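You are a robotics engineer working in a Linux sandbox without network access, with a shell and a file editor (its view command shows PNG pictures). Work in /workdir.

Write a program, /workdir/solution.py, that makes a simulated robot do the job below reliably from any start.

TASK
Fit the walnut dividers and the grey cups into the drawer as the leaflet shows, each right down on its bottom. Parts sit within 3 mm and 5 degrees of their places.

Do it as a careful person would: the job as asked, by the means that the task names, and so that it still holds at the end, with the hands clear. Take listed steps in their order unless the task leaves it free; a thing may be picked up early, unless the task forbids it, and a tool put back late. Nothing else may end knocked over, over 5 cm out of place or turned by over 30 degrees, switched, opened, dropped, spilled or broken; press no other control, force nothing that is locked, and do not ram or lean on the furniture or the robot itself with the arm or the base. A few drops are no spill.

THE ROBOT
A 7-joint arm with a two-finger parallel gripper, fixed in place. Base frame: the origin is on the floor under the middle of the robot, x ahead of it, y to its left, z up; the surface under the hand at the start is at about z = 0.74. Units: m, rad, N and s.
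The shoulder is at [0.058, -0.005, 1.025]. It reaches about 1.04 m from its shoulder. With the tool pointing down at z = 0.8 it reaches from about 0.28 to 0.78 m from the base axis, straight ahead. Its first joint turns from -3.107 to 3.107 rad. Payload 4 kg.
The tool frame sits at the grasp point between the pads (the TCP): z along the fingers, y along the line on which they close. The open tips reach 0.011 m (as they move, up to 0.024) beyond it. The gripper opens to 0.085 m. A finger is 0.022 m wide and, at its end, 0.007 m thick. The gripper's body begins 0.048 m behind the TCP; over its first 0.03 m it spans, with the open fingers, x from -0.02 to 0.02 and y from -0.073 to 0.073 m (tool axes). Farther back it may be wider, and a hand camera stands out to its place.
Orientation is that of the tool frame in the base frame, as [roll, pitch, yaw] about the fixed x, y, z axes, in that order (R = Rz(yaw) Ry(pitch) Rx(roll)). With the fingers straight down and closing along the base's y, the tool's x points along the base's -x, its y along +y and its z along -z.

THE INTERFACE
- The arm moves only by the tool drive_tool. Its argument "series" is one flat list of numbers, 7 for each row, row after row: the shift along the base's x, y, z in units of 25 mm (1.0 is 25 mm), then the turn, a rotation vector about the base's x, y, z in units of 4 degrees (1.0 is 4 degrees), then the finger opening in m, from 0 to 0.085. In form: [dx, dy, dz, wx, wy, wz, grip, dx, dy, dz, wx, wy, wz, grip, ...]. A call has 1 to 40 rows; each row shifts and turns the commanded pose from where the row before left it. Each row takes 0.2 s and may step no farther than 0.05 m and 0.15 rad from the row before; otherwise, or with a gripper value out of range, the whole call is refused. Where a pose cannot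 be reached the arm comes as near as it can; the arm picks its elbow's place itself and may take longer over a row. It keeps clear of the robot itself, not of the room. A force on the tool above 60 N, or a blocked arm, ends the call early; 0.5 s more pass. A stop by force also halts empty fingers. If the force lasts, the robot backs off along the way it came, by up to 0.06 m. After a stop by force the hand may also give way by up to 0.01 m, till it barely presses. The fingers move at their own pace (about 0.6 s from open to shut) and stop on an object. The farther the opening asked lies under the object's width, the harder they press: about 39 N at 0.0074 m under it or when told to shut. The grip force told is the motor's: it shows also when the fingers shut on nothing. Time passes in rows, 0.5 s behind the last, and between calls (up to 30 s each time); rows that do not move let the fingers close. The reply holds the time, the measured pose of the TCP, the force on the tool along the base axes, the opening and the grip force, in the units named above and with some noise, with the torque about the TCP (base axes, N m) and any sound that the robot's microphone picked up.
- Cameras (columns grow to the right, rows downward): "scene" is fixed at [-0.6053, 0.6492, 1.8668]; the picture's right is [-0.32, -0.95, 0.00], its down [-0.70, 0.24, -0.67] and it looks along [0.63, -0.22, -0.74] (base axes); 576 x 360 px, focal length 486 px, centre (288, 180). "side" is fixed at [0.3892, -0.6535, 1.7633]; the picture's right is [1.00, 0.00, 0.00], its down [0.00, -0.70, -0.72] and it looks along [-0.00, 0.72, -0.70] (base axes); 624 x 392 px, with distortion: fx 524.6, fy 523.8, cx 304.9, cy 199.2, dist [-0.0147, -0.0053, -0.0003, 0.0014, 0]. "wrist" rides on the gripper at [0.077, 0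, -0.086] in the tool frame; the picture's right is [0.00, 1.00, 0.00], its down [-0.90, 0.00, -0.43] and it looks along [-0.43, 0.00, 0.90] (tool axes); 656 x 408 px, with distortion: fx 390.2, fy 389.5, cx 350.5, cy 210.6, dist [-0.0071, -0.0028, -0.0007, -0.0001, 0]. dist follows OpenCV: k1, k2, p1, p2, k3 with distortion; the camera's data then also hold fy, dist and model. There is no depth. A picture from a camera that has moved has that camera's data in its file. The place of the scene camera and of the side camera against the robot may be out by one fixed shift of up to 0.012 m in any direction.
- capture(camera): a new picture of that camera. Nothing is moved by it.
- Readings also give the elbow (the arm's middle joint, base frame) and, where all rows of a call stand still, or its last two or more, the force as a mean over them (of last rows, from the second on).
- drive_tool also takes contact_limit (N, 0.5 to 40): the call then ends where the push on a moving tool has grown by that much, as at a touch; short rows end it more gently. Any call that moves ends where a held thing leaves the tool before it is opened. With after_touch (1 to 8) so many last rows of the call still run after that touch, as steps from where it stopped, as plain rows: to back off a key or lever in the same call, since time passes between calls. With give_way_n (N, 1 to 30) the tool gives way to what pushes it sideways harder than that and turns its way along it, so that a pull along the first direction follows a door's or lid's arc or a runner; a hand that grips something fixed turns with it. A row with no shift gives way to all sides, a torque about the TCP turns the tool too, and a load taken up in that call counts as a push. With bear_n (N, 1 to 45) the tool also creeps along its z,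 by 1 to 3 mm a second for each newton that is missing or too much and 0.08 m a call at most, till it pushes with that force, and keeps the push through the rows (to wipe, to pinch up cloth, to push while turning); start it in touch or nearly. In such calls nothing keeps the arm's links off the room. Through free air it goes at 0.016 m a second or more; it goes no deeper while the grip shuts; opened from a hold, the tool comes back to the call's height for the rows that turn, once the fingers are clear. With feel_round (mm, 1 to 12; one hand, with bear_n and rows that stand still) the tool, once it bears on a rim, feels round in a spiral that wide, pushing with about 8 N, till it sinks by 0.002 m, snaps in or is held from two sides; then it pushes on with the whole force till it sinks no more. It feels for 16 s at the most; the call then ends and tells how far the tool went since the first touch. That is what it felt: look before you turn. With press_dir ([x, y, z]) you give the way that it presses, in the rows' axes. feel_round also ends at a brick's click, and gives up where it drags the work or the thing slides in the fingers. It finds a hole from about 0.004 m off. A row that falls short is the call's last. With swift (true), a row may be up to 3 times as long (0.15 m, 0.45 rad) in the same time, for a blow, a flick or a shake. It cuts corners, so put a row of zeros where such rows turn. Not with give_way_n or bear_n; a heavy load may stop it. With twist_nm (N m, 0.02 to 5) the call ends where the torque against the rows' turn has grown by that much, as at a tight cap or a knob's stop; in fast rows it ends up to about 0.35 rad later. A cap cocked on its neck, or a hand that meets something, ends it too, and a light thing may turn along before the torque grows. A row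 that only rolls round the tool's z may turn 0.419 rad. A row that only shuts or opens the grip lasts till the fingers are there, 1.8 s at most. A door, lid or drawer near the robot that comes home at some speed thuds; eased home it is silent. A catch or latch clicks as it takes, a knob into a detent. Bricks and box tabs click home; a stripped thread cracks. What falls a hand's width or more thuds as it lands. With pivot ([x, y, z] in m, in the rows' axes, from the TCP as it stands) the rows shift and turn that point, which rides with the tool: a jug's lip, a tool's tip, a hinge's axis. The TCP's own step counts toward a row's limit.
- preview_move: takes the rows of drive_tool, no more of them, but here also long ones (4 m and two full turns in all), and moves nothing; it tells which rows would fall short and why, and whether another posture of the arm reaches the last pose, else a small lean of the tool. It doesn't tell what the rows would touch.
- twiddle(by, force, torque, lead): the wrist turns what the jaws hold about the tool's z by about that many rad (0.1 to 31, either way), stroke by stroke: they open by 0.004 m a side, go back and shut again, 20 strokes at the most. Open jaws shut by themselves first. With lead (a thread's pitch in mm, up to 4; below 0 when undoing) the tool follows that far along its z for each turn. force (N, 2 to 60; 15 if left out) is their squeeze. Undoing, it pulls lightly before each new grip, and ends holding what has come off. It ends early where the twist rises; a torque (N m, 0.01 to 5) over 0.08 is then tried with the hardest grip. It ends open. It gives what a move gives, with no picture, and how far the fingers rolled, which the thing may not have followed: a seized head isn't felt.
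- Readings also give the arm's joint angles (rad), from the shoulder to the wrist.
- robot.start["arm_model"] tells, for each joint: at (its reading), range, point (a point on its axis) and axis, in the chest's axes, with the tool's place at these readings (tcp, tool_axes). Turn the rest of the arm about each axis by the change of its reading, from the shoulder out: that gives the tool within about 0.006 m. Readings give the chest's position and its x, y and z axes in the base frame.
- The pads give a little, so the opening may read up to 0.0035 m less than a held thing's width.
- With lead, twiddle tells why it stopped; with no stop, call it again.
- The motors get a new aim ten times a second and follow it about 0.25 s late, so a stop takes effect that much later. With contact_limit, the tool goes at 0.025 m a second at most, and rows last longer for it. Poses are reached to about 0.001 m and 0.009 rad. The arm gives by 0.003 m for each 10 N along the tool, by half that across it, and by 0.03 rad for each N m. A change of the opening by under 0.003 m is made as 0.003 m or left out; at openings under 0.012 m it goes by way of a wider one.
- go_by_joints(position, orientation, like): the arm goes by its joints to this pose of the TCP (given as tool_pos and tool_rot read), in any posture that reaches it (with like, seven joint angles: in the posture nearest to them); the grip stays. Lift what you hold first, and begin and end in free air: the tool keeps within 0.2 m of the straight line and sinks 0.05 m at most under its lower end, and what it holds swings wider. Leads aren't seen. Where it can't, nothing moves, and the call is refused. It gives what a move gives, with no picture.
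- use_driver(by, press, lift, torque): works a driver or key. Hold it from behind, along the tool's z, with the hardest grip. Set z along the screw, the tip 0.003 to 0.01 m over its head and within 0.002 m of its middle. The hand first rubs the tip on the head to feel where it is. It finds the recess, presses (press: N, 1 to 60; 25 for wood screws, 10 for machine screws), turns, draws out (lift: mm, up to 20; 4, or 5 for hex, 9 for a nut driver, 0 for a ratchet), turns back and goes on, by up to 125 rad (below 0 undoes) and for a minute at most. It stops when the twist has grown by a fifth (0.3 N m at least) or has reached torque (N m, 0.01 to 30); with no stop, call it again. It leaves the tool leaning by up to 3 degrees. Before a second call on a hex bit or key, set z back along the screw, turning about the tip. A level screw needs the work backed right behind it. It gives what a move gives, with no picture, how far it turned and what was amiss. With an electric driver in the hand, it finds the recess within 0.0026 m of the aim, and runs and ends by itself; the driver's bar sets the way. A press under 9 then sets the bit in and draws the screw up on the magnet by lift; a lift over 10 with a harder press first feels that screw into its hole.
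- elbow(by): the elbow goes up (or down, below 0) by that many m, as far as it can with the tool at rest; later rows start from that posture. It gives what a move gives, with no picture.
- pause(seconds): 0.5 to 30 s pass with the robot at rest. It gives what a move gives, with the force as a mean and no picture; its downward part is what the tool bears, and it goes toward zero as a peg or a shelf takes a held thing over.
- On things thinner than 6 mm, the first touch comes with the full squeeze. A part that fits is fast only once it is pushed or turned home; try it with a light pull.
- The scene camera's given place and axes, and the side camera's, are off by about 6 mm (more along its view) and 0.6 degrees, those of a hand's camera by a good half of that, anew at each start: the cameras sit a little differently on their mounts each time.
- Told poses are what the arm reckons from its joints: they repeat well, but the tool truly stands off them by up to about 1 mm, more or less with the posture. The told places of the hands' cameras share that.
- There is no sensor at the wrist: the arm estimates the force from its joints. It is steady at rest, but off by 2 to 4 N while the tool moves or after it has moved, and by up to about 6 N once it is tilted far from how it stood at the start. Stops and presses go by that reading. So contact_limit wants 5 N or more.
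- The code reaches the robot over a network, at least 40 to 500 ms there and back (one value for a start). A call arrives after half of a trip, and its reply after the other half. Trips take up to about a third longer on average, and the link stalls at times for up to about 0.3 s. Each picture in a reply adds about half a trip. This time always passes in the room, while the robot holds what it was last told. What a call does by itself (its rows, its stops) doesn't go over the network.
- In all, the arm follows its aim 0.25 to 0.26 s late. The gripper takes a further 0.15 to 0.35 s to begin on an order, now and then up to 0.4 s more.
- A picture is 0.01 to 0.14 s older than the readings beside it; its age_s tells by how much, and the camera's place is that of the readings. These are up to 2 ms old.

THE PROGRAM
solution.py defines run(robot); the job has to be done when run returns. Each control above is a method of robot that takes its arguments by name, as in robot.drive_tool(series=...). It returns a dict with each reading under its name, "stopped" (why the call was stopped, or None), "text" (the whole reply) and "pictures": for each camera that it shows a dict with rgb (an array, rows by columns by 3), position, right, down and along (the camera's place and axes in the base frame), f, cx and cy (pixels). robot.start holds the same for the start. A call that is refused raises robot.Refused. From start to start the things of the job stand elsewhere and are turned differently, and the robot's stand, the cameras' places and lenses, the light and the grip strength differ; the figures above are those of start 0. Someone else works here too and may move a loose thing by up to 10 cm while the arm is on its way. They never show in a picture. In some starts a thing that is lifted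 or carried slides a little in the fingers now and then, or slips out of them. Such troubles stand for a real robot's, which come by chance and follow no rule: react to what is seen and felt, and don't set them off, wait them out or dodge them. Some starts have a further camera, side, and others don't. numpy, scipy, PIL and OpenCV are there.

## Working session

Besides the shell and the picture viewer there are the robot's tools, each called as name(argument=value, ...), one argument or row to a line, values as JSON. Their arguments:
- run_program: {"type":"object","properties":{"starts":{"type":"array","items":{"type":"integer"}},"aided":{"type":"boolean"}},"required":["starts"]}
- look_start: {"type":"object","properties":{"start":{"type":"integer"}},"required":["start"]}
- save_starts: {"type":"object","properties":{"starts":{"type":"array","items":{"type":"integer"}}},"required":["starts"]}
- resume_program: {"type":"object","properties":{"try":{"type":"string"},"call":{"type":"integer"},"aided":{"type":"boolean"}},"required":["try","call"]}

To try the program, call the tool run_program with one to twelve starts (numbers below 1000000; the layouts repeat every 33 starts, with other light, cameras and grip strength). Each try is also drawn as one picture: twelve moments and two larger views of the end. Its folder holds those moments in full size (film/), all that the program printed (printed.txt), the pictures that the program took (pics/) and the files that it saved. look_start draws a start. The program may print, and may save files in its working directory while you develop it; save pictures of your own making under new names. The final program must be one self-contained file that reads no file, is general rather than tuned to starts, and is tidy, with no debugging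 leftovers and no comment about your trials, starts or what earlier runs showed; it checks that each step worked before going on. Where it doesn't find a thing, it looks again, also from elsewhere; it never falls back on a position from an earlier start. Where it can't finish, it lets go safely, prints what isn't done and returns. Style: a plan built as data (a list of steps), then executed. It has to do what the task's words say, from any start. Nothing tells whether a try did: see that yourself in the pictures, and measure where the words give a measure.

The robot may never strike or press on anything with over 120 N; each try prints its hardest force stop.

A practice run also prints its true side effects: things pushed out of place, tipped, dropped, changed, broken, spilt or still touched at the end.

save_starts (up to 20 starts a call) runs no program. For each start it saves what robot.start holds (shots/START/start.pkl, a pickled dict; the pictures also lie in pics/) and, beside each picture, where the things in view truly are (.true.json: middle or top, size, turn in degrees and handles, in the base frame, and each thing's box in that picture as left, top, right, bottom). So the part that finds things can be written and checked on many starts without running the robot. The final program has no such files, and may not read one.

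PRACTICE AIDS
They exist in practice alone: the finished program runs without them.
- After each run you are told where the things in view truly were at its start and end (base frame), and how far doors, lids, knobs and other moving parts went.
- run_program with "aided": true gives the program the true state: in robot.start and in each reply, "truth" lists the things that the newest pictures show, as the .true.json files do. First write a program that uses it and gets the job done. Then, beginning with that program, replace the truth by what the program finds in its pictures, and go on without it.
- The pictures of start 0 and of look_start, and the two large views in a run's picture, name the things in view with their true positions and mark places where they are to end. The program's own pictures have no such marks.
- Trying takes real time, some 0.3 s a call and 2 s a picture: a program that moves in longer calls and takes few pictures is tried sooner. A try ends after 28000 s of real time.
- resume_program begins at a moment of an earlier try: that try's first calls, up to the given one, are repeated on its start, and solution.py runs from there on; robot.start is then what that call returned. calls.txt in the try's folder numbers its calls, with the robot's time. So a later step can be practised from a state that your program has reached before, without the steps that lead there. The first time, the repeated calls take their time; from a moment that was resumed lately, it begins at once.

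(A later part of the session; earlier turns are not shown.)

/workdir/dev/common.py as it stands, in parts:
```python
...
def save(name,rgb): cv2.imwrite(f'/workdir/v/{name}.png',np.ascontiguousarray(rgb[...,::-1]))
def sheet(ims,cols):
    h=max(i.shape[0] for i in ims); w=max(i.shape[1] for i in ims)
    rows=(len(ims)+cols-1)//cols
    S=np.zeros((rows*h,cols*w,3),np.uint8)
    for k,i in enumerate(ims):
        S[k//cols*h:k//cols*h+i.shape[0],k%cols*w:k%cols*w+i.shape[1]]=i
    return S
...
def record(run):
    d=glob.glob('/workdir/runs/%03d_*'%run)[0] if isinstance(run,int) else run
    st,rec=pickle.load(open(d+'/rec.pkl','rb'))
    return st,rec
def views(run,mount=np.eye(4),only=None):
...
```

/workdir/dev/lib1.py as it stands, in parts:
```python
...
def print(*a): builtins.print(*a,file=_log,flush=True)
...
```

run_program(
  starts=[2,19,7,16,20,15],
)

```text
start 2: the program ran to its end; ended at 56 s after 33 calls; force stops 0; side effects: none; picture: runs/008_start2/film.png
truly, at the start (base frame, m): long divider middle [0.649, -0.095, 0.77], turned -100.0 degrees; long divider middle [0.689, -0.103, 0.77], turned -100.0 degrees; notched crossbar middle [0.464, 0.165, 0.77], turned -72.0 degrees; notched crossbar middle [0.477, 0.125, 0.77], turned -72.0 degrees; short divider middle [0.376, -0.426, 0.77], turned -105.0 degrees; short divider middle [0.364, -0.469, 0.77], turned -105.0 degrees; short divider middle [0.353, -0.513, 0.77], turned -105.0 degrees; short divider middle [0.655, -0.424, 0.77], turned -81.0 degrees; short divider middle [0.663, -0.469, 0.77], turned -81.0 degrees; short divider middle [0.67, -0.513, 0.77], turned -81.0 degrees; square cup middle [0.404, 0.379, 0.769], turned 91.0 degrees; square cup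 middle [0.505, 0.257, 0.769], turned 79.0 degrees; square cup middle [0.734, 0.229, 0.769], turned -63.0 degrees; narrow slotted block middle [0.47, 0.145, 0.751], turned -72.0 degrees; long slotted block middle [0.669, -0.099, 0.751], turned -10.0 degrees; grooved drawer middle [0.465, -0.155, 0.786], turned -90.0 degrees
truly, at the end (base frame, m): long divider middle [0.649, -0.095, 0.77], turned -100.0 degrees; long divider middle [0.689, -0.103, 0.77], turned -100.0 degrees; notched crossbar middle [0.464, 0.165, 0.77], turned -72.0 degrees; notched crossbar middle [0.477, 0.125, 0.77], turned -72.0 degrees; short divider middle [0.376, -0.426, 0.77], turned -105.0 degrees; short divider middle [0.364, -0.469, 0.77], turned -105.0 degrees; short divider middle [0.353, -0.513, 0.77], turned -105.0 degrees; short divider middle [0.655, -0.424, 0.77], turned -81.0 degrees; short divider middle [0.663, -0.469, 0.77], turned -81.0 degrees; short divider middle [0.67, -0.513, 0.77], turned -81.0 degrees; square cup middle [0.404, 0.379, 0.769], turned 91.0 degrees; square cup middle [0.505, 0.257, 0.769], turned 79.0 degrees; square cup middle [0.734, 0.229, 0.769], turned -63.0 degrees; wide slotted block middle [0.364, -0.469, 0.751], turned -105.0 degrees; grooved drawer middle [0.465, -0.155, 0.786], turned -90.0 degrees

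start 19: the program ran to its end; ended at 69 s after 33 calls; force stops 0; side effects: none; picture: runs/008_start19/film.png
truly, at the start (base frame, m): long divider middle [0.761, 0.018, 0.77], turned -81.0 degrees; long divider middle [0.801, 0.024, 0.77], turned -81.0 degrees; notched crossbar middle [0.586, 0.406, 0.77], turned -96.0 degrees; notched crossbar middle [0.581, 0.364, 0.77], turned -96.0 degrees; short divider middle [0.54, -0.176, 0.77], turned -88.0 degrees; short divider middle [0.542, -0.221, 0.77], turned -88.0 degrees; short divider middle [0.544, -0.266, 0.77], turned -88.0 degrees; short divider middle [0.657, -0.208, 0.77], turned -100.0 degrees; short divider middle [0.649, -0.252, 0.77], turned -100.0 degrees; short divider middle [0.641, -0.297, 0.77], turned -100.0 degrees; square cup middle [0.48, 0.57, 0.769], turned 148.0 degrees; square cup middle [0.591, 0.514, 0.769], turned 51.0 degrees; square cup middle [0.769, 0.491, 0.769], turned 46.0 degrees; grooved drawer middle [0.565, 0.095, 0.786], turned -90.0 degrees; wide slotted block middle [0.542, -0.221, 0.751], turned -88.0 degrees; long slotted block middle [0.781, 0.021, 0.751], turned 9.0 degrees
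truly, at the end (base frame, m): long divider middle [0.761, 0.018, 0.77], turned -81.0 degrees; long divider middle [0.801, 0.024, 0.77], turned -81.0 degrees; notched crossbar middle [0.586, 0.406, 0.77], turned -96.0 degrees; notched crossbar middle [0.581, 0.364, 0.77], turned -96.0 degrees; short divider middle [0.54, -0.176, 0.77], turned -88.0 degrees; short divider middle [0.542, -0.221, 0.77], turned -88.0 degrees; short divider middle [0.544, -0.266, 0.77], turned -88.0 degrees; short divider middle [0.657, -0.208, 0.77], turned -100.0 degrees; short divider middle [0.649, -0.252, 0.77], turned -100.0 degrees; short divider middle [0.641, -0.297, 0.77], turned -100.0 degrees; square cup middle [0.48, 0.57, 0.769], turned 148.0 degrees; square cup middle [0.591, 0.514, 0.769], turned 51.0 degrees; square cup middle [0.769, 0.491, 0.769], turned 46.0 degrees; wide slotted block middle [0.542, -0.221, 0.751], turned -88.0 degrees; wide slotted block middle [0.649, -0.252, 0.751], turned -100.0 degrees; grooved drawer middle [0.565, 0.095, 0.786], turned -90.0 degrees

start 7: the program ran to its end; ended at 52 s after 33 calls; force stops 0; side effects: none; picture: runs/008_start7/film.png
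truly, at the start (base frame, m): long divider middle [0.641, -0.159, 0.77], turned -91.0 degrees; long divider middle [0.681, -0.16, 0.77], turned -91.0 degrees; notched crossbar middle [0.564, 0.181, 0.77], turned -105.0 degrees; notched crossbar middle [0.553, 0.141, 0.77], turned -105.0 degrees; short divider middle [0.376, -0.423, 0.77], turned -76.0 degrees; short divider middle [0.387, -0.466, 0.77], turned -76.0 degrees; short divider middle [0.398, -0.51, 0.77], turned -76.0 degrees; short divider middle [0.661, -0.461, 0.77], turned -116.0 degrees; short divider middle [0.642, -0.501, 0.77], turned -116.0 degrees; short divider middle [0.623, -0.542, 0.77], turned -116.0 degrees; square cup middle [0.372, 0.19, 0.769], turned 117.0 degrees; square cup middle [0.45, 0.29, 0.769], turned 104.0 degrees; square cup middle [0.685, 0.299, 0.769], turned 89.0 degrees; grooved drawer middle [0.465, -0.155, 0.786], turned -90.0 degrees; long slotted block middle [0.661, -0.16, 0.751], turned -1.0 degrees; narrow slotted block middle [0.559, 0.161, 0.751], turned -105.0 degrees
truly, at the end (base frame, m): long divider middle [0.641, -0.159, 0.77], turned -91.0 degrees; long divider middle [0.681, -0.16, 0.77], turned -91.0 degrees; notched crossbar middle [0.564, 0.181, 0.77], turned -105.0 degrees; notched crossbar middle [0.553, 0.141, 0.77], turned -105.0 degrees; short divider middle [0.376, -0.423, 0.77], turned -76.0 degrees; short divider middle [0.387, -0.466, 0.77], turned -76.0 degrees; short divider middle [0.398, -0.51, 0.77], turned -76.0 degrees; short divider middle [0.661, -0.461, 0.77], turned -116.0 degrees; short divider middle [0.642, -0.501, 0.77], turned -116.0 degrees; short divider middle [0.623, -0.542, 0.77], turned -116.0 degrees; square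 cup middle [0.372, 0.19, 0.769], turned 117.0 degrees; square cup middle [0.45, 0.29, 0.769], turned 104.0 degrees; square cup middle [0.685, 0.299, 0.769], turned 89.0 degrees; wide slotted block middle [0.387, -0.466, 0.751], turned -76.0 degrees; grooved drawer middle [0.465, -0.155, 0.786], turned -90.0 degrees; wide slotted block middle [0.642, -0.501, 0.751], turned -116.0 degrees

start 16: the program crashed; ended at 37 s after 16 calls; force stops 0; side effects: none; picture: runs/008_start16/film.png
truly, at the start (base frame, m): long divider middle [0.464, 0.538, 0.77], turned -52.0 degrees; long divider middle [0.495, 0.562, 0.77], turned -52.0 degrees; notched crossbar middle [0.152, 0.69, 0.77], turned -38.0 degrees; notched crossbar middle [0.185, 0.664, 0.77], turned -38.0 degrees; short divider middle [0.513, 0.183, 0.77], turned -47.0 degrees; short divider middle [0.544, 0.15, 0.77], turned -47.0 degrees; short divider middle [0.574, 0.117, 0.77], turned -47.0 degrees; short divider middle [0.658, 0.271, 0.77], turned -67.0 degrees; short divider middle [0.676, 0.23, 0.77], turned -67.0 degrees; short divider middle [0.693, 0.188, 0.77], turned -67.0 degrees; square cup middle [-0.011, 0.813, 0.769], turned 36.0 degrees; square cup middle [0.086, 0.725, 0.769], turned -46.0 degrees; square cup middle [0.256, 0.851, 0.769], turned -172.0 degrees
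truly, at the end (base frame, m): long divider middle [0.464, 0.538, 0.77], turned -52.0 degrees; long divider middle [0.495, 0.562, 0.77], turned -52.0 degrees; notched crossbar middle [0.152, 0.69, 0.77], turned -38.0 degrees; notched crossbar middle [0.185, 0.664, 0.77], turned -38.0 degrees; short divider middle [0.513, 0.183, 0.77], turned -47.0 degrees; short divider middle [0.544, 0.15, 0.77], turned -47.0 degrees; short divider middle [0.574, 0.117, 0.77], turned -47.0 degrees; short divider middle [0.658, 0.271, 0.77], turned -67.0 degrees; short divider middle [0.676, 0.23, 0.77], turned -67.0 degrees; short divider middle [0.693, 0.188, 0.77], turned -67.0 degrees; square cup middle [-0.011, 0.813, 0.769], turned 36.0 degrees; square cup middle [0.086, 0.725, 0.769], turned -46.0 degrees; square cup middle [0.256, 0.851, 0.769], turned -172.0 degrees; narrow slotted block middle [0.168, 0.677, 0.751], turned -38.0 degrees
Traceback (most recent call last):
  File "solution.py", line 607, in run
    try: _run(_Recorder(robot))
         ~~~~^^^^^^^^^^^^^^^^^^
  File "solution.py", line 583, in run
    job.sweep()
    ~~~~~~~~~^^
  File "solution.py", line 577, in sweep
    return [self.look_at(self.drawer, x, y, 0.40) for x, y in spots]
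            ~~~~~~~~~~~~^^^^^^^^^^^^^^^^^^^^^^^^^
  File "solution.py", line 557, in look_at
    self.arm.travel(self.arm.viewpoint(point, distance, yaw_of(frame) + facing * DEG, tilt))
    ~~~~~~~~~~~~~~~^^^^^^^^^^^^^^^^^^^^^^^^^^^^^^^^^^^^^^^^^^^^^^^^^^^^^^^^^^^^^^^^^^^^^^^^^
  File "solution.py", line 531, in travel
    raise Trouble(f"the arm was stopped on its way: {self.stopped}")
<run_path>.Trouble: the arm was stopped on its way: stopped in row 2: the arm was blocked (arm near the robot's body); the commanded pose is now the measured one

start 20: the program ran to its end; ended at 54 s after 33 calls; force stops 0; side effects: none; picture: runs/008_start20/film.png
truly, at the start (base frame, m): long divider middle [0.588, 0.012, 0.77], turned -93.0 degrees; long divider middle [0.628, 0.01, 0.77], turned -93.0 degrees; notched crossbar middle [0.482, 0.445, 0.77], turned -88.0 degrees; notched crossbar middle [0.483, 0.403, 0.77], turned -88.0 degrees; short divider middle [0.305, -0.187, 0.77], turned -104.0 degrees; short divider middle [0.294, -0.231, 0.77], turned -104.0 degrees; short divider middle [0.283, -0.274, 0.77], turned -104.0 degrees; short divider middle [0.417, -0.246, 0.77], turned -107.0 degrees; short divider middle [0.404, -0.289, 0.77], turned -107.0 degrees; short divider middle [0.39, -0.332, 0.77], turned -107.0 degrees; square cup middle [0.323, 0.518, 0.769], turned -20.0 degrees; square cup middle [0.482, 0.545, 0.769], turned 134.0 degrees; square cup middle [0.609, 0.502, 0.769], turned 7.0 degrees; grooved drawer middle [0.415, 0.095, 0.786], turned -90.0 degrees; long slotted block middle [0.608, 0.011, 0.751], turned -3.0 degrees; drawer leaflet middle [0.793, 0.032, 0.873], turned -86.0 degrees
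truly, at the end (base frame, m): long divider middle [0.588, 0.012, 0.77], turned -93.0 degrees; long divider middle [0.628, 0.01, 0.77], turned -93.0 degrees; notched crossbar middle [0.482, 0.445, 0.77], turned -88.0 degrees; notched crossbar middle [0.483, 0.403, 0.77], turned -88.0 degrees; short divider middle [0.305, -0.187, 0.77], turned -104.0 degrees; short divider middle [0.294, -0.231, 0.77], turned -104.0 degrees; short divider middle [0.283, -0.274, 0.77], turned -104.0 degrees; short divider middle [0.417, -0.246, 0.77], turned -107.0 degrees; short divider middle [0.404, -0.289, 0.77], turned -107.0 degrees; short divider middle [0.39, -0.332, 0.77], turned -107.0 degrees; square cup middle [0.323, 0.518, 0.769], turned -20.0 degrees; square cup middle [0.482, 0.545, 0.769], turned 134.0 degrees; square cup middle [0.609, 0.502, 0.769], turned 7.0 degrees; wide slotted block middle [0.294, -0.231, 0.751], turned -104.0 degrees; wide slotted block middle [0.404, -0.289, 0.751], turned -107.0 degrees; grooved drawer middle [0.415, 0.095, 0.786], turned -90.0 degrees

start 15: the program ran to its end; ended at 56 s after 33 calls; force stops 0; side effects: none; picture: runs/008_start15/film.png
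truly, at the start (base frame, m): long divider middle [0.559, -0.366, 0.77], turned -143.0 degrees; long divider middle [0.583, -0.398, 0.77], turned -143.0 degrees; notched crossbar middle [0.69, -0.07, 0.77], turned -120.0 degrees; notched crossbar middle [0.669, -0.106, 0.77], turned -120.0 degrees; short divider middle [0.178, -0.477, 0.77], turned -126.0 degrees; short divider middle [0.151, -0.514, 0.77], turned -126.0 degrees; short divider middle [0.125, -0.55, 0.77], turned -126.0 degrees; short divider middle [0.308, -0.574, 0.77], turned -111.0 degrees; short divider middle [0.292, -0.616, 0.77], turned -111.0 degrees; short divider middle [0.276, -0.658, 0.77], turned -111.0 degrees; square cup middle [0.607, 0.072, 0.769], turned 55.0 degrees; square cup middle [0.746, 0.05, 0.769], turned 20.0 degrees; square cup middle [0.921, -0.061, 0.769], turned 64.0 degrees; grooved drawer middle [0.396, -0.261, 0.786], turned -135.0 degrees; wide slotted block middle [0.151, -0.514, 0.751], turned -126.0 degrees; wide slotted block middle [0.292, -0.616, 0.751], turned -111.0 degrees
truly, at the end (base frame, m): long divider middle [0.559, -0.366, 0.77], turned -143.0 degrees; long divider middle [0.583, -0.398, 0.77], turned -143.0 degrees; notched crossbar middle [0.69, -0.07, 0.77], turned -120.0 degrees; notched crossbar middle [0.669, -0.106, 0.77], turned -120.0 degrees; short divider middle [0.178, -0.477, 0.77], turned -126.0 degrees; short divider middle [0.151, -0.514, 0.77], turned -126.0 degrees; short divider middle [0.125, -0.55, 0.77], turned -126.0 degrees; short divider middle [0.308, -0.574, 0.77], turned -111.0 degrees; short divider middle [0.292, -0.616, 0.77], turned -111.0 degrees; short divider middle [0.276, -0.658, 0.77], turned -111.0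 degrees; square cup middle [0.607, 0.072, 0.769], turned 55.0 degrees; square cup middle [0.746, 0.05, 0.769], turned 20.0 degrees; square cup middle [0.921, -0.061, 0.769], turned 64.0 degrees; wide slotted block middle [0.151, -0.514, 0.751], turned -126.0 degrees; grooved drawer middle [0.396, -0.261, 0.786], turned -135.0 degrees; wide slotted block middle [0.292, -0.616, 0.751], turned -111.0 degrees
```

```bash
cd /workdir/runs; for d in 008_*; do echo $d; grep -E "calib|real|!!" $d/log.txt | sed 's/np.float64//g'; done; cd ../dev; python3 -c "
from common import *
for s in (16,7):
  st,rec=record('/workdir/runs/008_start%d'%s)
  for n,k,r in rec[:17]:
    if 'tool_pos' in r: print(n,len(k.get('series',[]))//7,r['t'],r['tool_pos'],np.array(r['joint angles']),r['elbow'][2])
V=views('/workdir/runs/008_start19')
save('a',sheet([cv2.resize(v.rgb,None,fx=.55,fy=.55,interpolation=cv2.INTER_AREA) for v in V],4))
"
```

```text
008_start15
#11 p5 calib [((0.95), 973), ((0.49), 960), ((0.84), 889), ((0.93), 703), ((0.91), 763)] [-0.56  5.47 -6.12 -4.93  4.49  6.92] [  403.88  -254.53   737.07    -0.52     1.99 -2356.55]
#33 p16 real 63.28 cpu 4.78
008_start16
#11 p5 calib [((0.91), 1025), ((0.75), 904), ((0.84), 874), ((0.95), 677), ((0.93), 753)] [ 0.21 -0.88  2.85  2.82 -1.4   1.08] [ 324.54  402.78  738.48   -1.15    0.01 -780.95]
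#16 p7   !! drive_tool stopped in row 2: the arm was blocked (arm near the robot's body); the commanded pose is now the measured one []
#16 p7 real 38.1 cpu 4.05
008_start19
#11 p5 calib [((0.92), 1019), ((0.88), 920), ((0.84), 874), ((0.95), 677), ((0.91), 786)] [ 2.   -2.75 -0.26  2.28 -5.19 -1.3 ] [  564.62   104.91   738.68    -0.72     0.01 -1569.78]
#33 p16 real 69.3 cpu 4.63
008_start2
#11 p5 calib [((0.93), 1031), ((0.86), 932), ((0.9), 876), ((0.96), 676), ((0.95), 760)] [-1.06  0.26  1.56  6.39  5.4  -8.19] [  465.51  -144.43   739.15     2.05     1.17 -1566.35]
#33 p16 real 63.74 cpu 4.65
008_start20
#11 p5 calib [((0.91), 1058), ((0.85), 905), ((0.85), 878), ((0.94), 693), ((0.92), 778)] [-4.15 -1.01  0.8   0.11  3.48  1.08] [  416.15   103.84   738.99     0.99    -0.55 -1569.61]
#33 p16 real 60.33 cpu 4.36
008_start7
#11 p5 calib [((0.94), 1030), ((0.69), 913), ((0.86), 872), ((0.97), 674), ((0.95), 738)] [ 3.91  1.47  8.27  2.66  0.14 -4.78] [  465.63  -144.73   739.29    -0.78    -1.17 -1570.72]
#33 p16 real 59.66 cpu 4.39
drive_tool 20 6.0 [0.3136, 0.362, 1.1057] [ 1.95  0.14  1.11  1.63 -0.12  1.16 -0.05] 1.44
elbow 0 7.7 [0.3133, 0.3622, 1.1057] [ 1.95  0.14  1.11  1.63 -0.12  1.16 -0.05] 1.44
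drive_tool 15 12.9 [0.3998, 0.327, 0.9355] [ 1.12  0.52  0.56  1.6  -0.3   1.11  1.87] 1.3879
drive_tool 15 17.4 [0.3912, 0.3276, 0.9358] [ 1.38  0.61  0.97  1.63 -0.54  1.19  0.51] 1.365
drive_tool 9 20.8 [0.249, 0.4685, 0.9351] [ 1.73  0.7   0.96  1.49 -0.59  1.26  0.1 ] 1.343
drive_tool 15 25.4 [0.249, 0.477, 0.9355] [ 1.84  0.88  1.31  1.46 -0.84  1.44 -1.3 ] 1.2902
drive_tool 15 31.5 [0.222, 0.4409, 1.0859] [ 1.65  0.19  0.41  1.57  0.07  1.12 -0.49] 1.4377
drive_tool 9 34.8 [0.0229, 0.5523, 1.0838] [ 1.68  0.46 -0.15  1.19  0.33  1.35 -1.07] 1.4019
drive_tool 8 36.7 [0.0176, 0.5574, 1.0837] [ 1.69  0.48 -0.16  1.16  0.33  1.36 -1.07] 1.399
drive_tool 26 6.9 [0.4009, -0.1753, 1.1064] [-1.85  0.04 -1.26  1.7  -0.13  1.19  0.63] 1.445
elbow 0 7.9 [0.401, -0.1752, 1.1064] [-1.85  0.04 -1.26  1.7  -0.13  1.19  0.63] 1.4448
drive_tool 15 12.6 [0.4668, -0.2453, 0.9411] [-1.19  0.8  -1.2   1.54  0.76  1.33  1.47] 1.322
drive_tool 15 16.4 [0.4632, -0.2407, 0.9412] [-1.03  0.61 -0.81  1.57  0.47  1.17  0.13] 1.3722
drive_tool 9 19.1 [0.4641, -0.0405, 0.9404] [-0.7   0.48 -0.85  1.78  0.41  1.07 -0.3 ] 1.399
drive_tool 15 22.9 [0.4693, -0.0372, 0.9409] [-0.43  0.39 -0.46  1.77  0.2   1.02 -1.68] 1.4141
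drive_tool 15 27.1 [0.421, -0.0443, 1.0854] [-0.74 -0.08 -0.52  1.84 -0.12  1.08  0.26] 1.4441
drive_tool 9 29.6 [0.3609, 0.1755, 1.0859] [-0.64 -0.17 -1.11  1.83 -0.02  1.12 -0.48] 1.4381
drive_tool 9 32.5 [0.3609, 0.3756, 1.0854] [ 0.39  0.48 -1.08  1.41  0.72  1.47 -1.48] 1.4009
```

View /workdir/v/a.png

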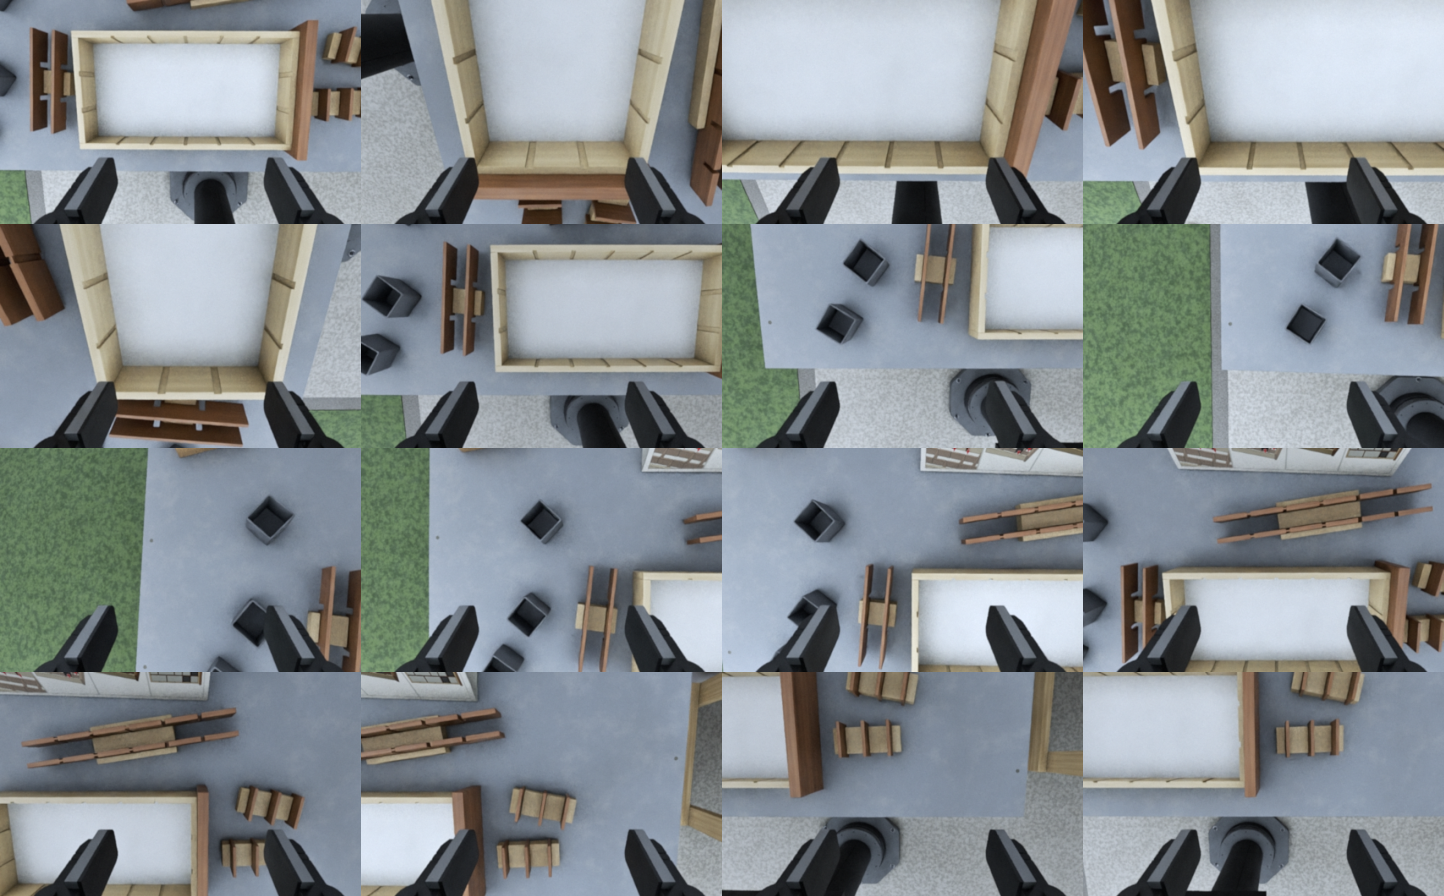

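```bash
cd /workdir; cat src/p1_model.py; cat src/p3_arm.py
```

```text
"""Fits the walnut dividers and the grey cups into the drawer, as the leaflet shows.

Poses are 4 x 4 matrices in the base frame. The drawer's frame lies on the table under the middle
of its hollow, with x toward the walnut front. A part's frame lies in the middle of its bottom,
with x along its length and y across the two faces that the fingers take.
"""
from collections import namedtuple

import cv2
import numpy as np
from numpy.linalg import inv, norm
from scipy.optimize import least_squares
from scipy.spatial import cKDTree
from scipy.spatial.transform import Rotation

MM = 0.001
DEG = np.pi / 180

# ---------------------------------------------------------------------------------- the plan

Step = namedtuple("Step", "panel kind x y turn")    # place in the drawer: mm, mm, degrees

PLAN = [
    Step(2, "long divider", 0, 34.5, 0),
    Step(2, "long divider", 0, -34.5, 0),
    Step(3, "crossbar", 132, 0, 90),
    Step(3, "crossbar", 66, 0, 90),
    Step(4, "short divider", 0, 0, 90),
    Step(4, "short divider", -132, 0, 90),
    Step(4, "short divider", -66, -69, 90),
    Step(5, "short divider", 0, 69, 90),
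    Step(5, "short divider", -66, 69, 90),
    Step(5, "short divider", -132, 69, 90),
    Step(6, "cup", 165, 0, 0),
    Step(6, "cup", 99, 69, 90),
    Step(6, "cup", 99, -69, 90),
]


# ------------------------------------------------------------------------------------- poses

def pose(x=0.0, y=0.0, z=0.0, yaw=0.0):
    return twist([x, y, z, 0, 0, yaw])


def twist(six):
    """The pose with this shift and this rotation vector."""
    T = np.eye(4)
    T[:3, :3] = Rotation.from_rotvec(six[3:]).as_matrix()
    T[:3, 3] = six[:3]
    return T


def untwist(T):
    return np.r_[T[:3, 3], Rotation.from_matrix(T[:3, :3]).as_rotvec()]


def pitched(angle):
    return twist([0, 0, 0, 0, angle, 0])


def raised(T, height):
    return pose(z=height) @ T


def carry(T, points):
    return np.asarray(points, float) @ T[:3, :3].T + T[:3, 3]


def yaw_of(T):
    return np.arctan2(T[1, 0], T[0, 0])


def wrap(angle, period=2 * np.pi):
    return (angle + period / 2) % period - period / 2


def lattice(*axes):
    """All combinations of the given coordinates, one point a row."""
    return np.stack(np.meshgrid(*axes, indexing="ij"), -1).reshape(-1, len(axes))


# ------------------------------------------------------------------------------------ shapes

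class Solid:
    """A body of boxes less cut-outs, each given as x0, x1, y0, y1, z0, z1 in mm."""

    def __init__(self, boxes, cuts=()):
        boxes, cuts = (np.array(b, float).reshape(-1, 3, 2) * MM for b in (boxes, cuts))
        self.bounds = np.c_[boxes[:, :, 0].min(0), boxes[:, :, 1].max(0)]
        planes = [np.unique(np.concatenate([boxes, cuts])[:, k].round(7)) for k in range(3)]
        middles = lattice(*[(p[1:] + p[:-1]) / 2 for p in planes])[:, None]
        within = [((middles > b[..., 0]) & (middles < b[..., 1])).all(2).any(1) for b in (boxes, cuts)]
        filled = (within[0] & ~within[1]).reshape([len(p) - 1 for p in planes])
        self.edges = np.array(list(self._edges(filled, planes)))
        self.boxes = np.array(list(self._boxes(filled, planes)))

    @staticmethod
    def _edges(filled, planes):
        """Grid lines with one or three filled cells round them."""
        for k in range(3):
            i, j = [a for a in range(3) if a != k]
            cells = np.pad(filled, 1).astype(int).transpose(i, j, k)
            around = [cells[:-1, :-1], cells[1:, :-1], cells[:-1, 1:], cells[1:, 1:]]
            pattern = sum(c << n for n, c in enumerate(around)) * (sum(around) % 2)
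            for a, b in np.argwhere(pattern.any(2)):
                changes = np.flatnonzero(np.diff(pattern[a, b]))
                for first, last in zip(changes, changes[1:]):
                    if pattern[a, b, first + 1]:
                        edge = np.zeros((2, 3))
                        edge[:, i], edge[:, j], edge[:, k] = planes[i][a], planes[j][b], planes[k][[first, last]]
                        yield edge

    @staticmethod
    def _boxes(filled, planes):
        """Large boxes that together cover the filled cells."""
        left = filled.copy()
        while left.any():
            low = np.argwhere(left)[0]
            high = low + 1
            for k in (2, 1, 0):
                step = np.eye(3, dtype=int)[k]
                while high[k] < filled.shape[k] and filled[tuple(map(slice, low, high + step))].all():
                    high += step
            left[tuple(map(slice, low, high))] = False
            yield [planes[k][[low[k], high[k]]] for k in range(3)]

    def edge_points(self, spacing):
        """Points on the edges, with their edge's direction and number."""
        spans = self.edges[:, 1] - self.edges[:, 0]
        counts = np.maximum(1, norm(spans, axis=1) // spacing).astype(int)
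        edge = np.repeat(np.arange(len(counts)), counts)
        share = np.concatenate([(np.arange(n) + 0.5) / n for n in counts])[:, None]
        return self.edges[edge, 0] + share * spans[edge], spans[edge] / norm(spans[edge], axis=1)[:, None], edge

    def hides(self, eye, points):
        rays = points - eye
        rays[abs(rays) < 1e-9] = 1e-9
        ends = 1 - 0.2 * MM / norm(rays, axis=1)
        hidden = np.zeros(len(points), bool)
        for box in self.boxes:
            low, high = (box[:, 0] - eye) / rays, (box[:, 1] - eye) / rays
            enter, leave = np.minimum(low, high).max(1), np.maximum(low, high).min(1)
            hidden |= (enter < leave) & (leave > 0) & (enter < ends)
        return hidden

    def distance(self, points):
        """From the nearest of the points to the body."""
        outside = np.maximum(self.boxes[:, :, 0] - points[:, None], points[:, None] - self.boxes[:, :, 1])
        return norm(np.maximum(outside, 0), axis=2).min()


TABLE_Z = 0.74
FLOOR, WALL, FRONT = 8 * MM, 68 * MM, 92 * MM       # heights on the drawer
PLATE = 44 * MM                                     # height of a divider
DRAWER = Solid(
    [(-207, 207, -111, 111, 0, 68), (207, 226, -124, 124, 0, 92)],
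    [(-195, 195, -99, 99, 8, 69)]
    + [(x - 3.5, x + 3.5, -102, 102, 8, 69) for x in (-132, -66, 0, 66, 132)]
    + [(-198, 198, y - 5.1, y + 5.1, 8, 69) for y in (-34.5, 34.5)])

# turns: the turns about z, in degrees, that leave the part looking the same
Kind = namedtuple("Kind", "solid turns")
KINDS = {
    "long divider": Kind(Solid(
        [(-197.5, 197.5, -4.5, 4.5, 0, 44)],
        [(x - 3.5, x + 3.5, -5, 5, 22, 45) for x in (66, 132)]
        + [(x - 3.5, x + 3.5, y, y + 4, -1, 45) for x in (-132, -66, 0) for y in (-5.5, 1.5)]), (0,)),
    "crossbar": Kind(Solid(
        [(-101, 101, -3, 3, 0, 44)],
        [(x - 5.1, x + 5.1, -4, 4, -1, 22) for x in (-34.5, 34.5)]), (0, 180)),
    "short divider": Kind(Solid([(-32.3, 32.3, -3, 3, 0, 44)]), (0, 180)),
    "cup": Kind(Solid([(-28.4, 28.4, -28.4, 28.4, 0, 58)], [(-26, 26, -26, 26, 3, 59)]), (0, 90, 180, 270)),
}

SHOULDER = np.array([0.06, 0.0, 1.025])
WRIST_TO_TCP = 0.3095
FINGERS_DOWN = twist([0, 0, 0, np.pi, 0, 0])         # the camera is on the side of +x
WIDE_OPEN = 0.085


def tip_reach(opening):
    """How far the finger tips stand out beyond the TCP."""
    return np.interp(opening, [0, 0.02, 0.04, 0.057, 0.07, 0.085], [24, 23.5, 22, 19, 16, 11]) * MM


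def finger_boxes(opening):
    """Boxes round the pad, the link and the knuckle of each finger, in the tool frame."""
    y, z = opening / 2 / MM, tip_reach(opening) / MM
    one = np.array([(-11, 11, y, y + 7, z - 38, z), (-9, 9, y, y + 13, z - 50, z - 8),
                    (-14, 14, y, y + 22, z - 62, z - 44), (-14, 14, y + 15, y + 38, z - 80, z - 47)])
    other = one[:, [0, 1, 3, 2, 4, 5]] * (1, 1, -1, -1, 1, 1)
    return np.r_[one, other].reshape(-1, 3, 2) * MM


# ----------------------------------------------------------------------------------- the arm

class Trouble(Exception):
    """A step did not work."""


def azimuth(T):
    return np.arctan2(*(T[:2, 3] - SHOULDER[:2])[::-1])


def heading(T):
    """The tool's turn about the vertical, whatever its lean."""
    _, _, z, w = Rotation.from_matrix((T @ inv(FINGERS_DOWN))[:3, :3]).as_quat()
    return 2 * np.arctan2(z, w)


def roll(T):
    """About what the last joint reads at this pose."""
    return wrap(heading(T) - azimuth(T))


def stretch(T):
    """From the shoulder to the wrist at this pose of the tool."""
    return norm(carry(T, [0, 0, -WRIST_TO_TCP]) - SHOULDER)


def leaned(T, about, angle):
    """The pose turned about a point, so that the wrist comes toward the robot."""
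    side = azimuth(pose(*about))
    return pose(*about, side) @ pitched(-angle) @ inv(pose(*about, side)) @ T


def within_reach(T, about, limit=0.72):
    """The pose, leaned about a point no more than the arm's length asks for."""
    options = [leaned(T, about, angle) for angle in np.arange(0, 60, 0.5) * DEG]
    return next((o for o in options if stretch(o) <= limit), min(options, key=stretch))


def between(a, b, share):
    T = np.eye(4)
    T[:3, :3] = twist(untwist(b @ inv(a)) * share)[:3, :3] @ a[:3, :3]
    T[:3, 3] = a[:3, 3] + share * (b[:3, 3] - a[:3, 3])
    return T


def difference(a, b):
    """The shift and the turn, in the base's axes, that lead from pose a to pose b."""
    return np.r_[b[:3, 3] - a[:3, 3], untwist(b @ inv(a))[3:]]


def rows_for(a, b, step):
    change = difference(a, b)
    return int(np.ceil(max(norm(change[:3]) / step, norm(change[3:]) / 0.13, 1e-6)))


class Arm:
    """Moves the tool to poses, and keeps track of the pose that the arm was last told."""

    def __init__(self, robot):
        self.robot = robot
        self.read(robot.start)
        self.aim, self.grip = self.tool, WIDE_OPEN
        self.mount = np.eye(4)
        self.camera_on_tool = inv(self.tool) @ View(robot.start["pictures"]["wrist"]).told

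    def read(self, reply):
        self.tool = pose(*reply["tool_pos"])
        self.tool[:3, :3] = Rotation.from_euler("xyz", reply["tool_rot"]).as_matrix()
        self.force, self.torque = np.array(reply["wrist_force"]), np.array(reply["torque"])
        self.opening, self.joints = reply["opening"], reply["joint angles"]
        self.stopped = reply["stopped"]

    def drive(self, poses, **options):
        """One row for each pose. Tells whether all of them ran."""
        for first in range(0, len(poses), 40):
            series = []
            for T in poses[first:first + 40]:
                series += [*(difference(self.aim, T) / np.repeat([25 * MM, 4 * DEG], 3)), self.grip]
                self.aim = T
            self.read(self.robot.drive_tool(series=[float(v) for v in series], **options))
            if self.stopped:
                self.aim = self.tool
                return False
        return True

    def line(self, target, step=0.025, rest=0, **options):
        count = rows_for(self.aim, target, step)
        return self.drive([between(self.aim, target, (n + 1) / count) for n in range(count)] + [target] * rest,
                          **options)

        self.grip = opening
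        self.drive([self.aim] * 2)

    def travel(self, target, height=0.0, step=0.04):
        """Rises to the height, swings round the robot without winding up the wrist, and comes down."""
        if norm(difference(self.aim, self.tool)[:3]) > 2 * MM or norm(difference(self.aim, self.tool)[3:]) > DEG:
            self.aim = self.tool
        ends = [raised(T, max(0, height - T[2, 3])) for T in (self.aim, target)]
        ends = [T if stretch(T) < 0.728 else within_reach(T, T[:3, 3], 0.728) for T in ends]
        rolls = [self.joints[6] + wrap(roll(ends[0]) - self.joints[6]), roll(ends[1])]
        polar = np.array([[azimuth(T), norm(T[:2, 3] - SHOULDER[:2]), T[2, 3], r] for T, r in zip(ends, rolls)])
        leans = [pose(yaw=-heading(T)) @ T for T in ends]
        fine = [between(self.aim, ends[0], s) for s in np.linspace(0, 1, 20)]
        for share in np.linspace(0, 1, 200):
            side, radius, z, turn = polar[0] + share * (polar[1] - polar[0])
            T = pose(yaw=side + turn) @ between(*leans, share)
            T[:3, 3] = SHOULDER[0] + radius * np.cos(side), SHOULDER[1] + radius * np.sin(side), z
            fine.append(T)
        fine += [between(ends[1], target, s) for s in np.linspace(0, 1, 20)]
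        changes = np.array([difference(a, b) for a, b in zip(fine, fine[1:])])
        way = np.r_[0, np.cumsum(np.maximum(norm(changes[:, :3], axis=1) / step, norm(changes[:, 3:], axis=1) / 0.14))]
        count = int(way[-1]) + 3
        speeds = np.minimum.reduce([np.ones(count), np.arange(1, count + 1) / 3, np.arange(count, 0, -1) / 3])
        marks = np.interp(np.cumsum(speeds) / speeds.sum() * way[-1], way, np.arange(len(fine)))
        poses = [between(fine[int(m)], fine[min(int(m) + 1, len(fine) - 1)], m % 1) for m in marks[:-1]]
        if not self.drive(poses + [target] * 2):
            raise Trouble(f"the arm was stopped on its way: {self.stopped}")

    def viewpoint(self, point, distance, facing, tilt):
        """The tool's pose for a picture of the point, with the camera on the side of `facing`."""
        T = pose(yaw=facing) @ pitched(-tilt) @ FINGERS_DOWN
        T[:3, 3] = point - carry(T @ self.camera_on_tool, distance * np.array([0, -np.sin(8 * DEG), np.cos(8 * DEG)]))
        return within_reach(T, point, 0.70)

    def look(self):
        return View(self.robot.capture(camera="wrist")["pictures"]["wrist"], self.mount, self.tool, self.opening)
```

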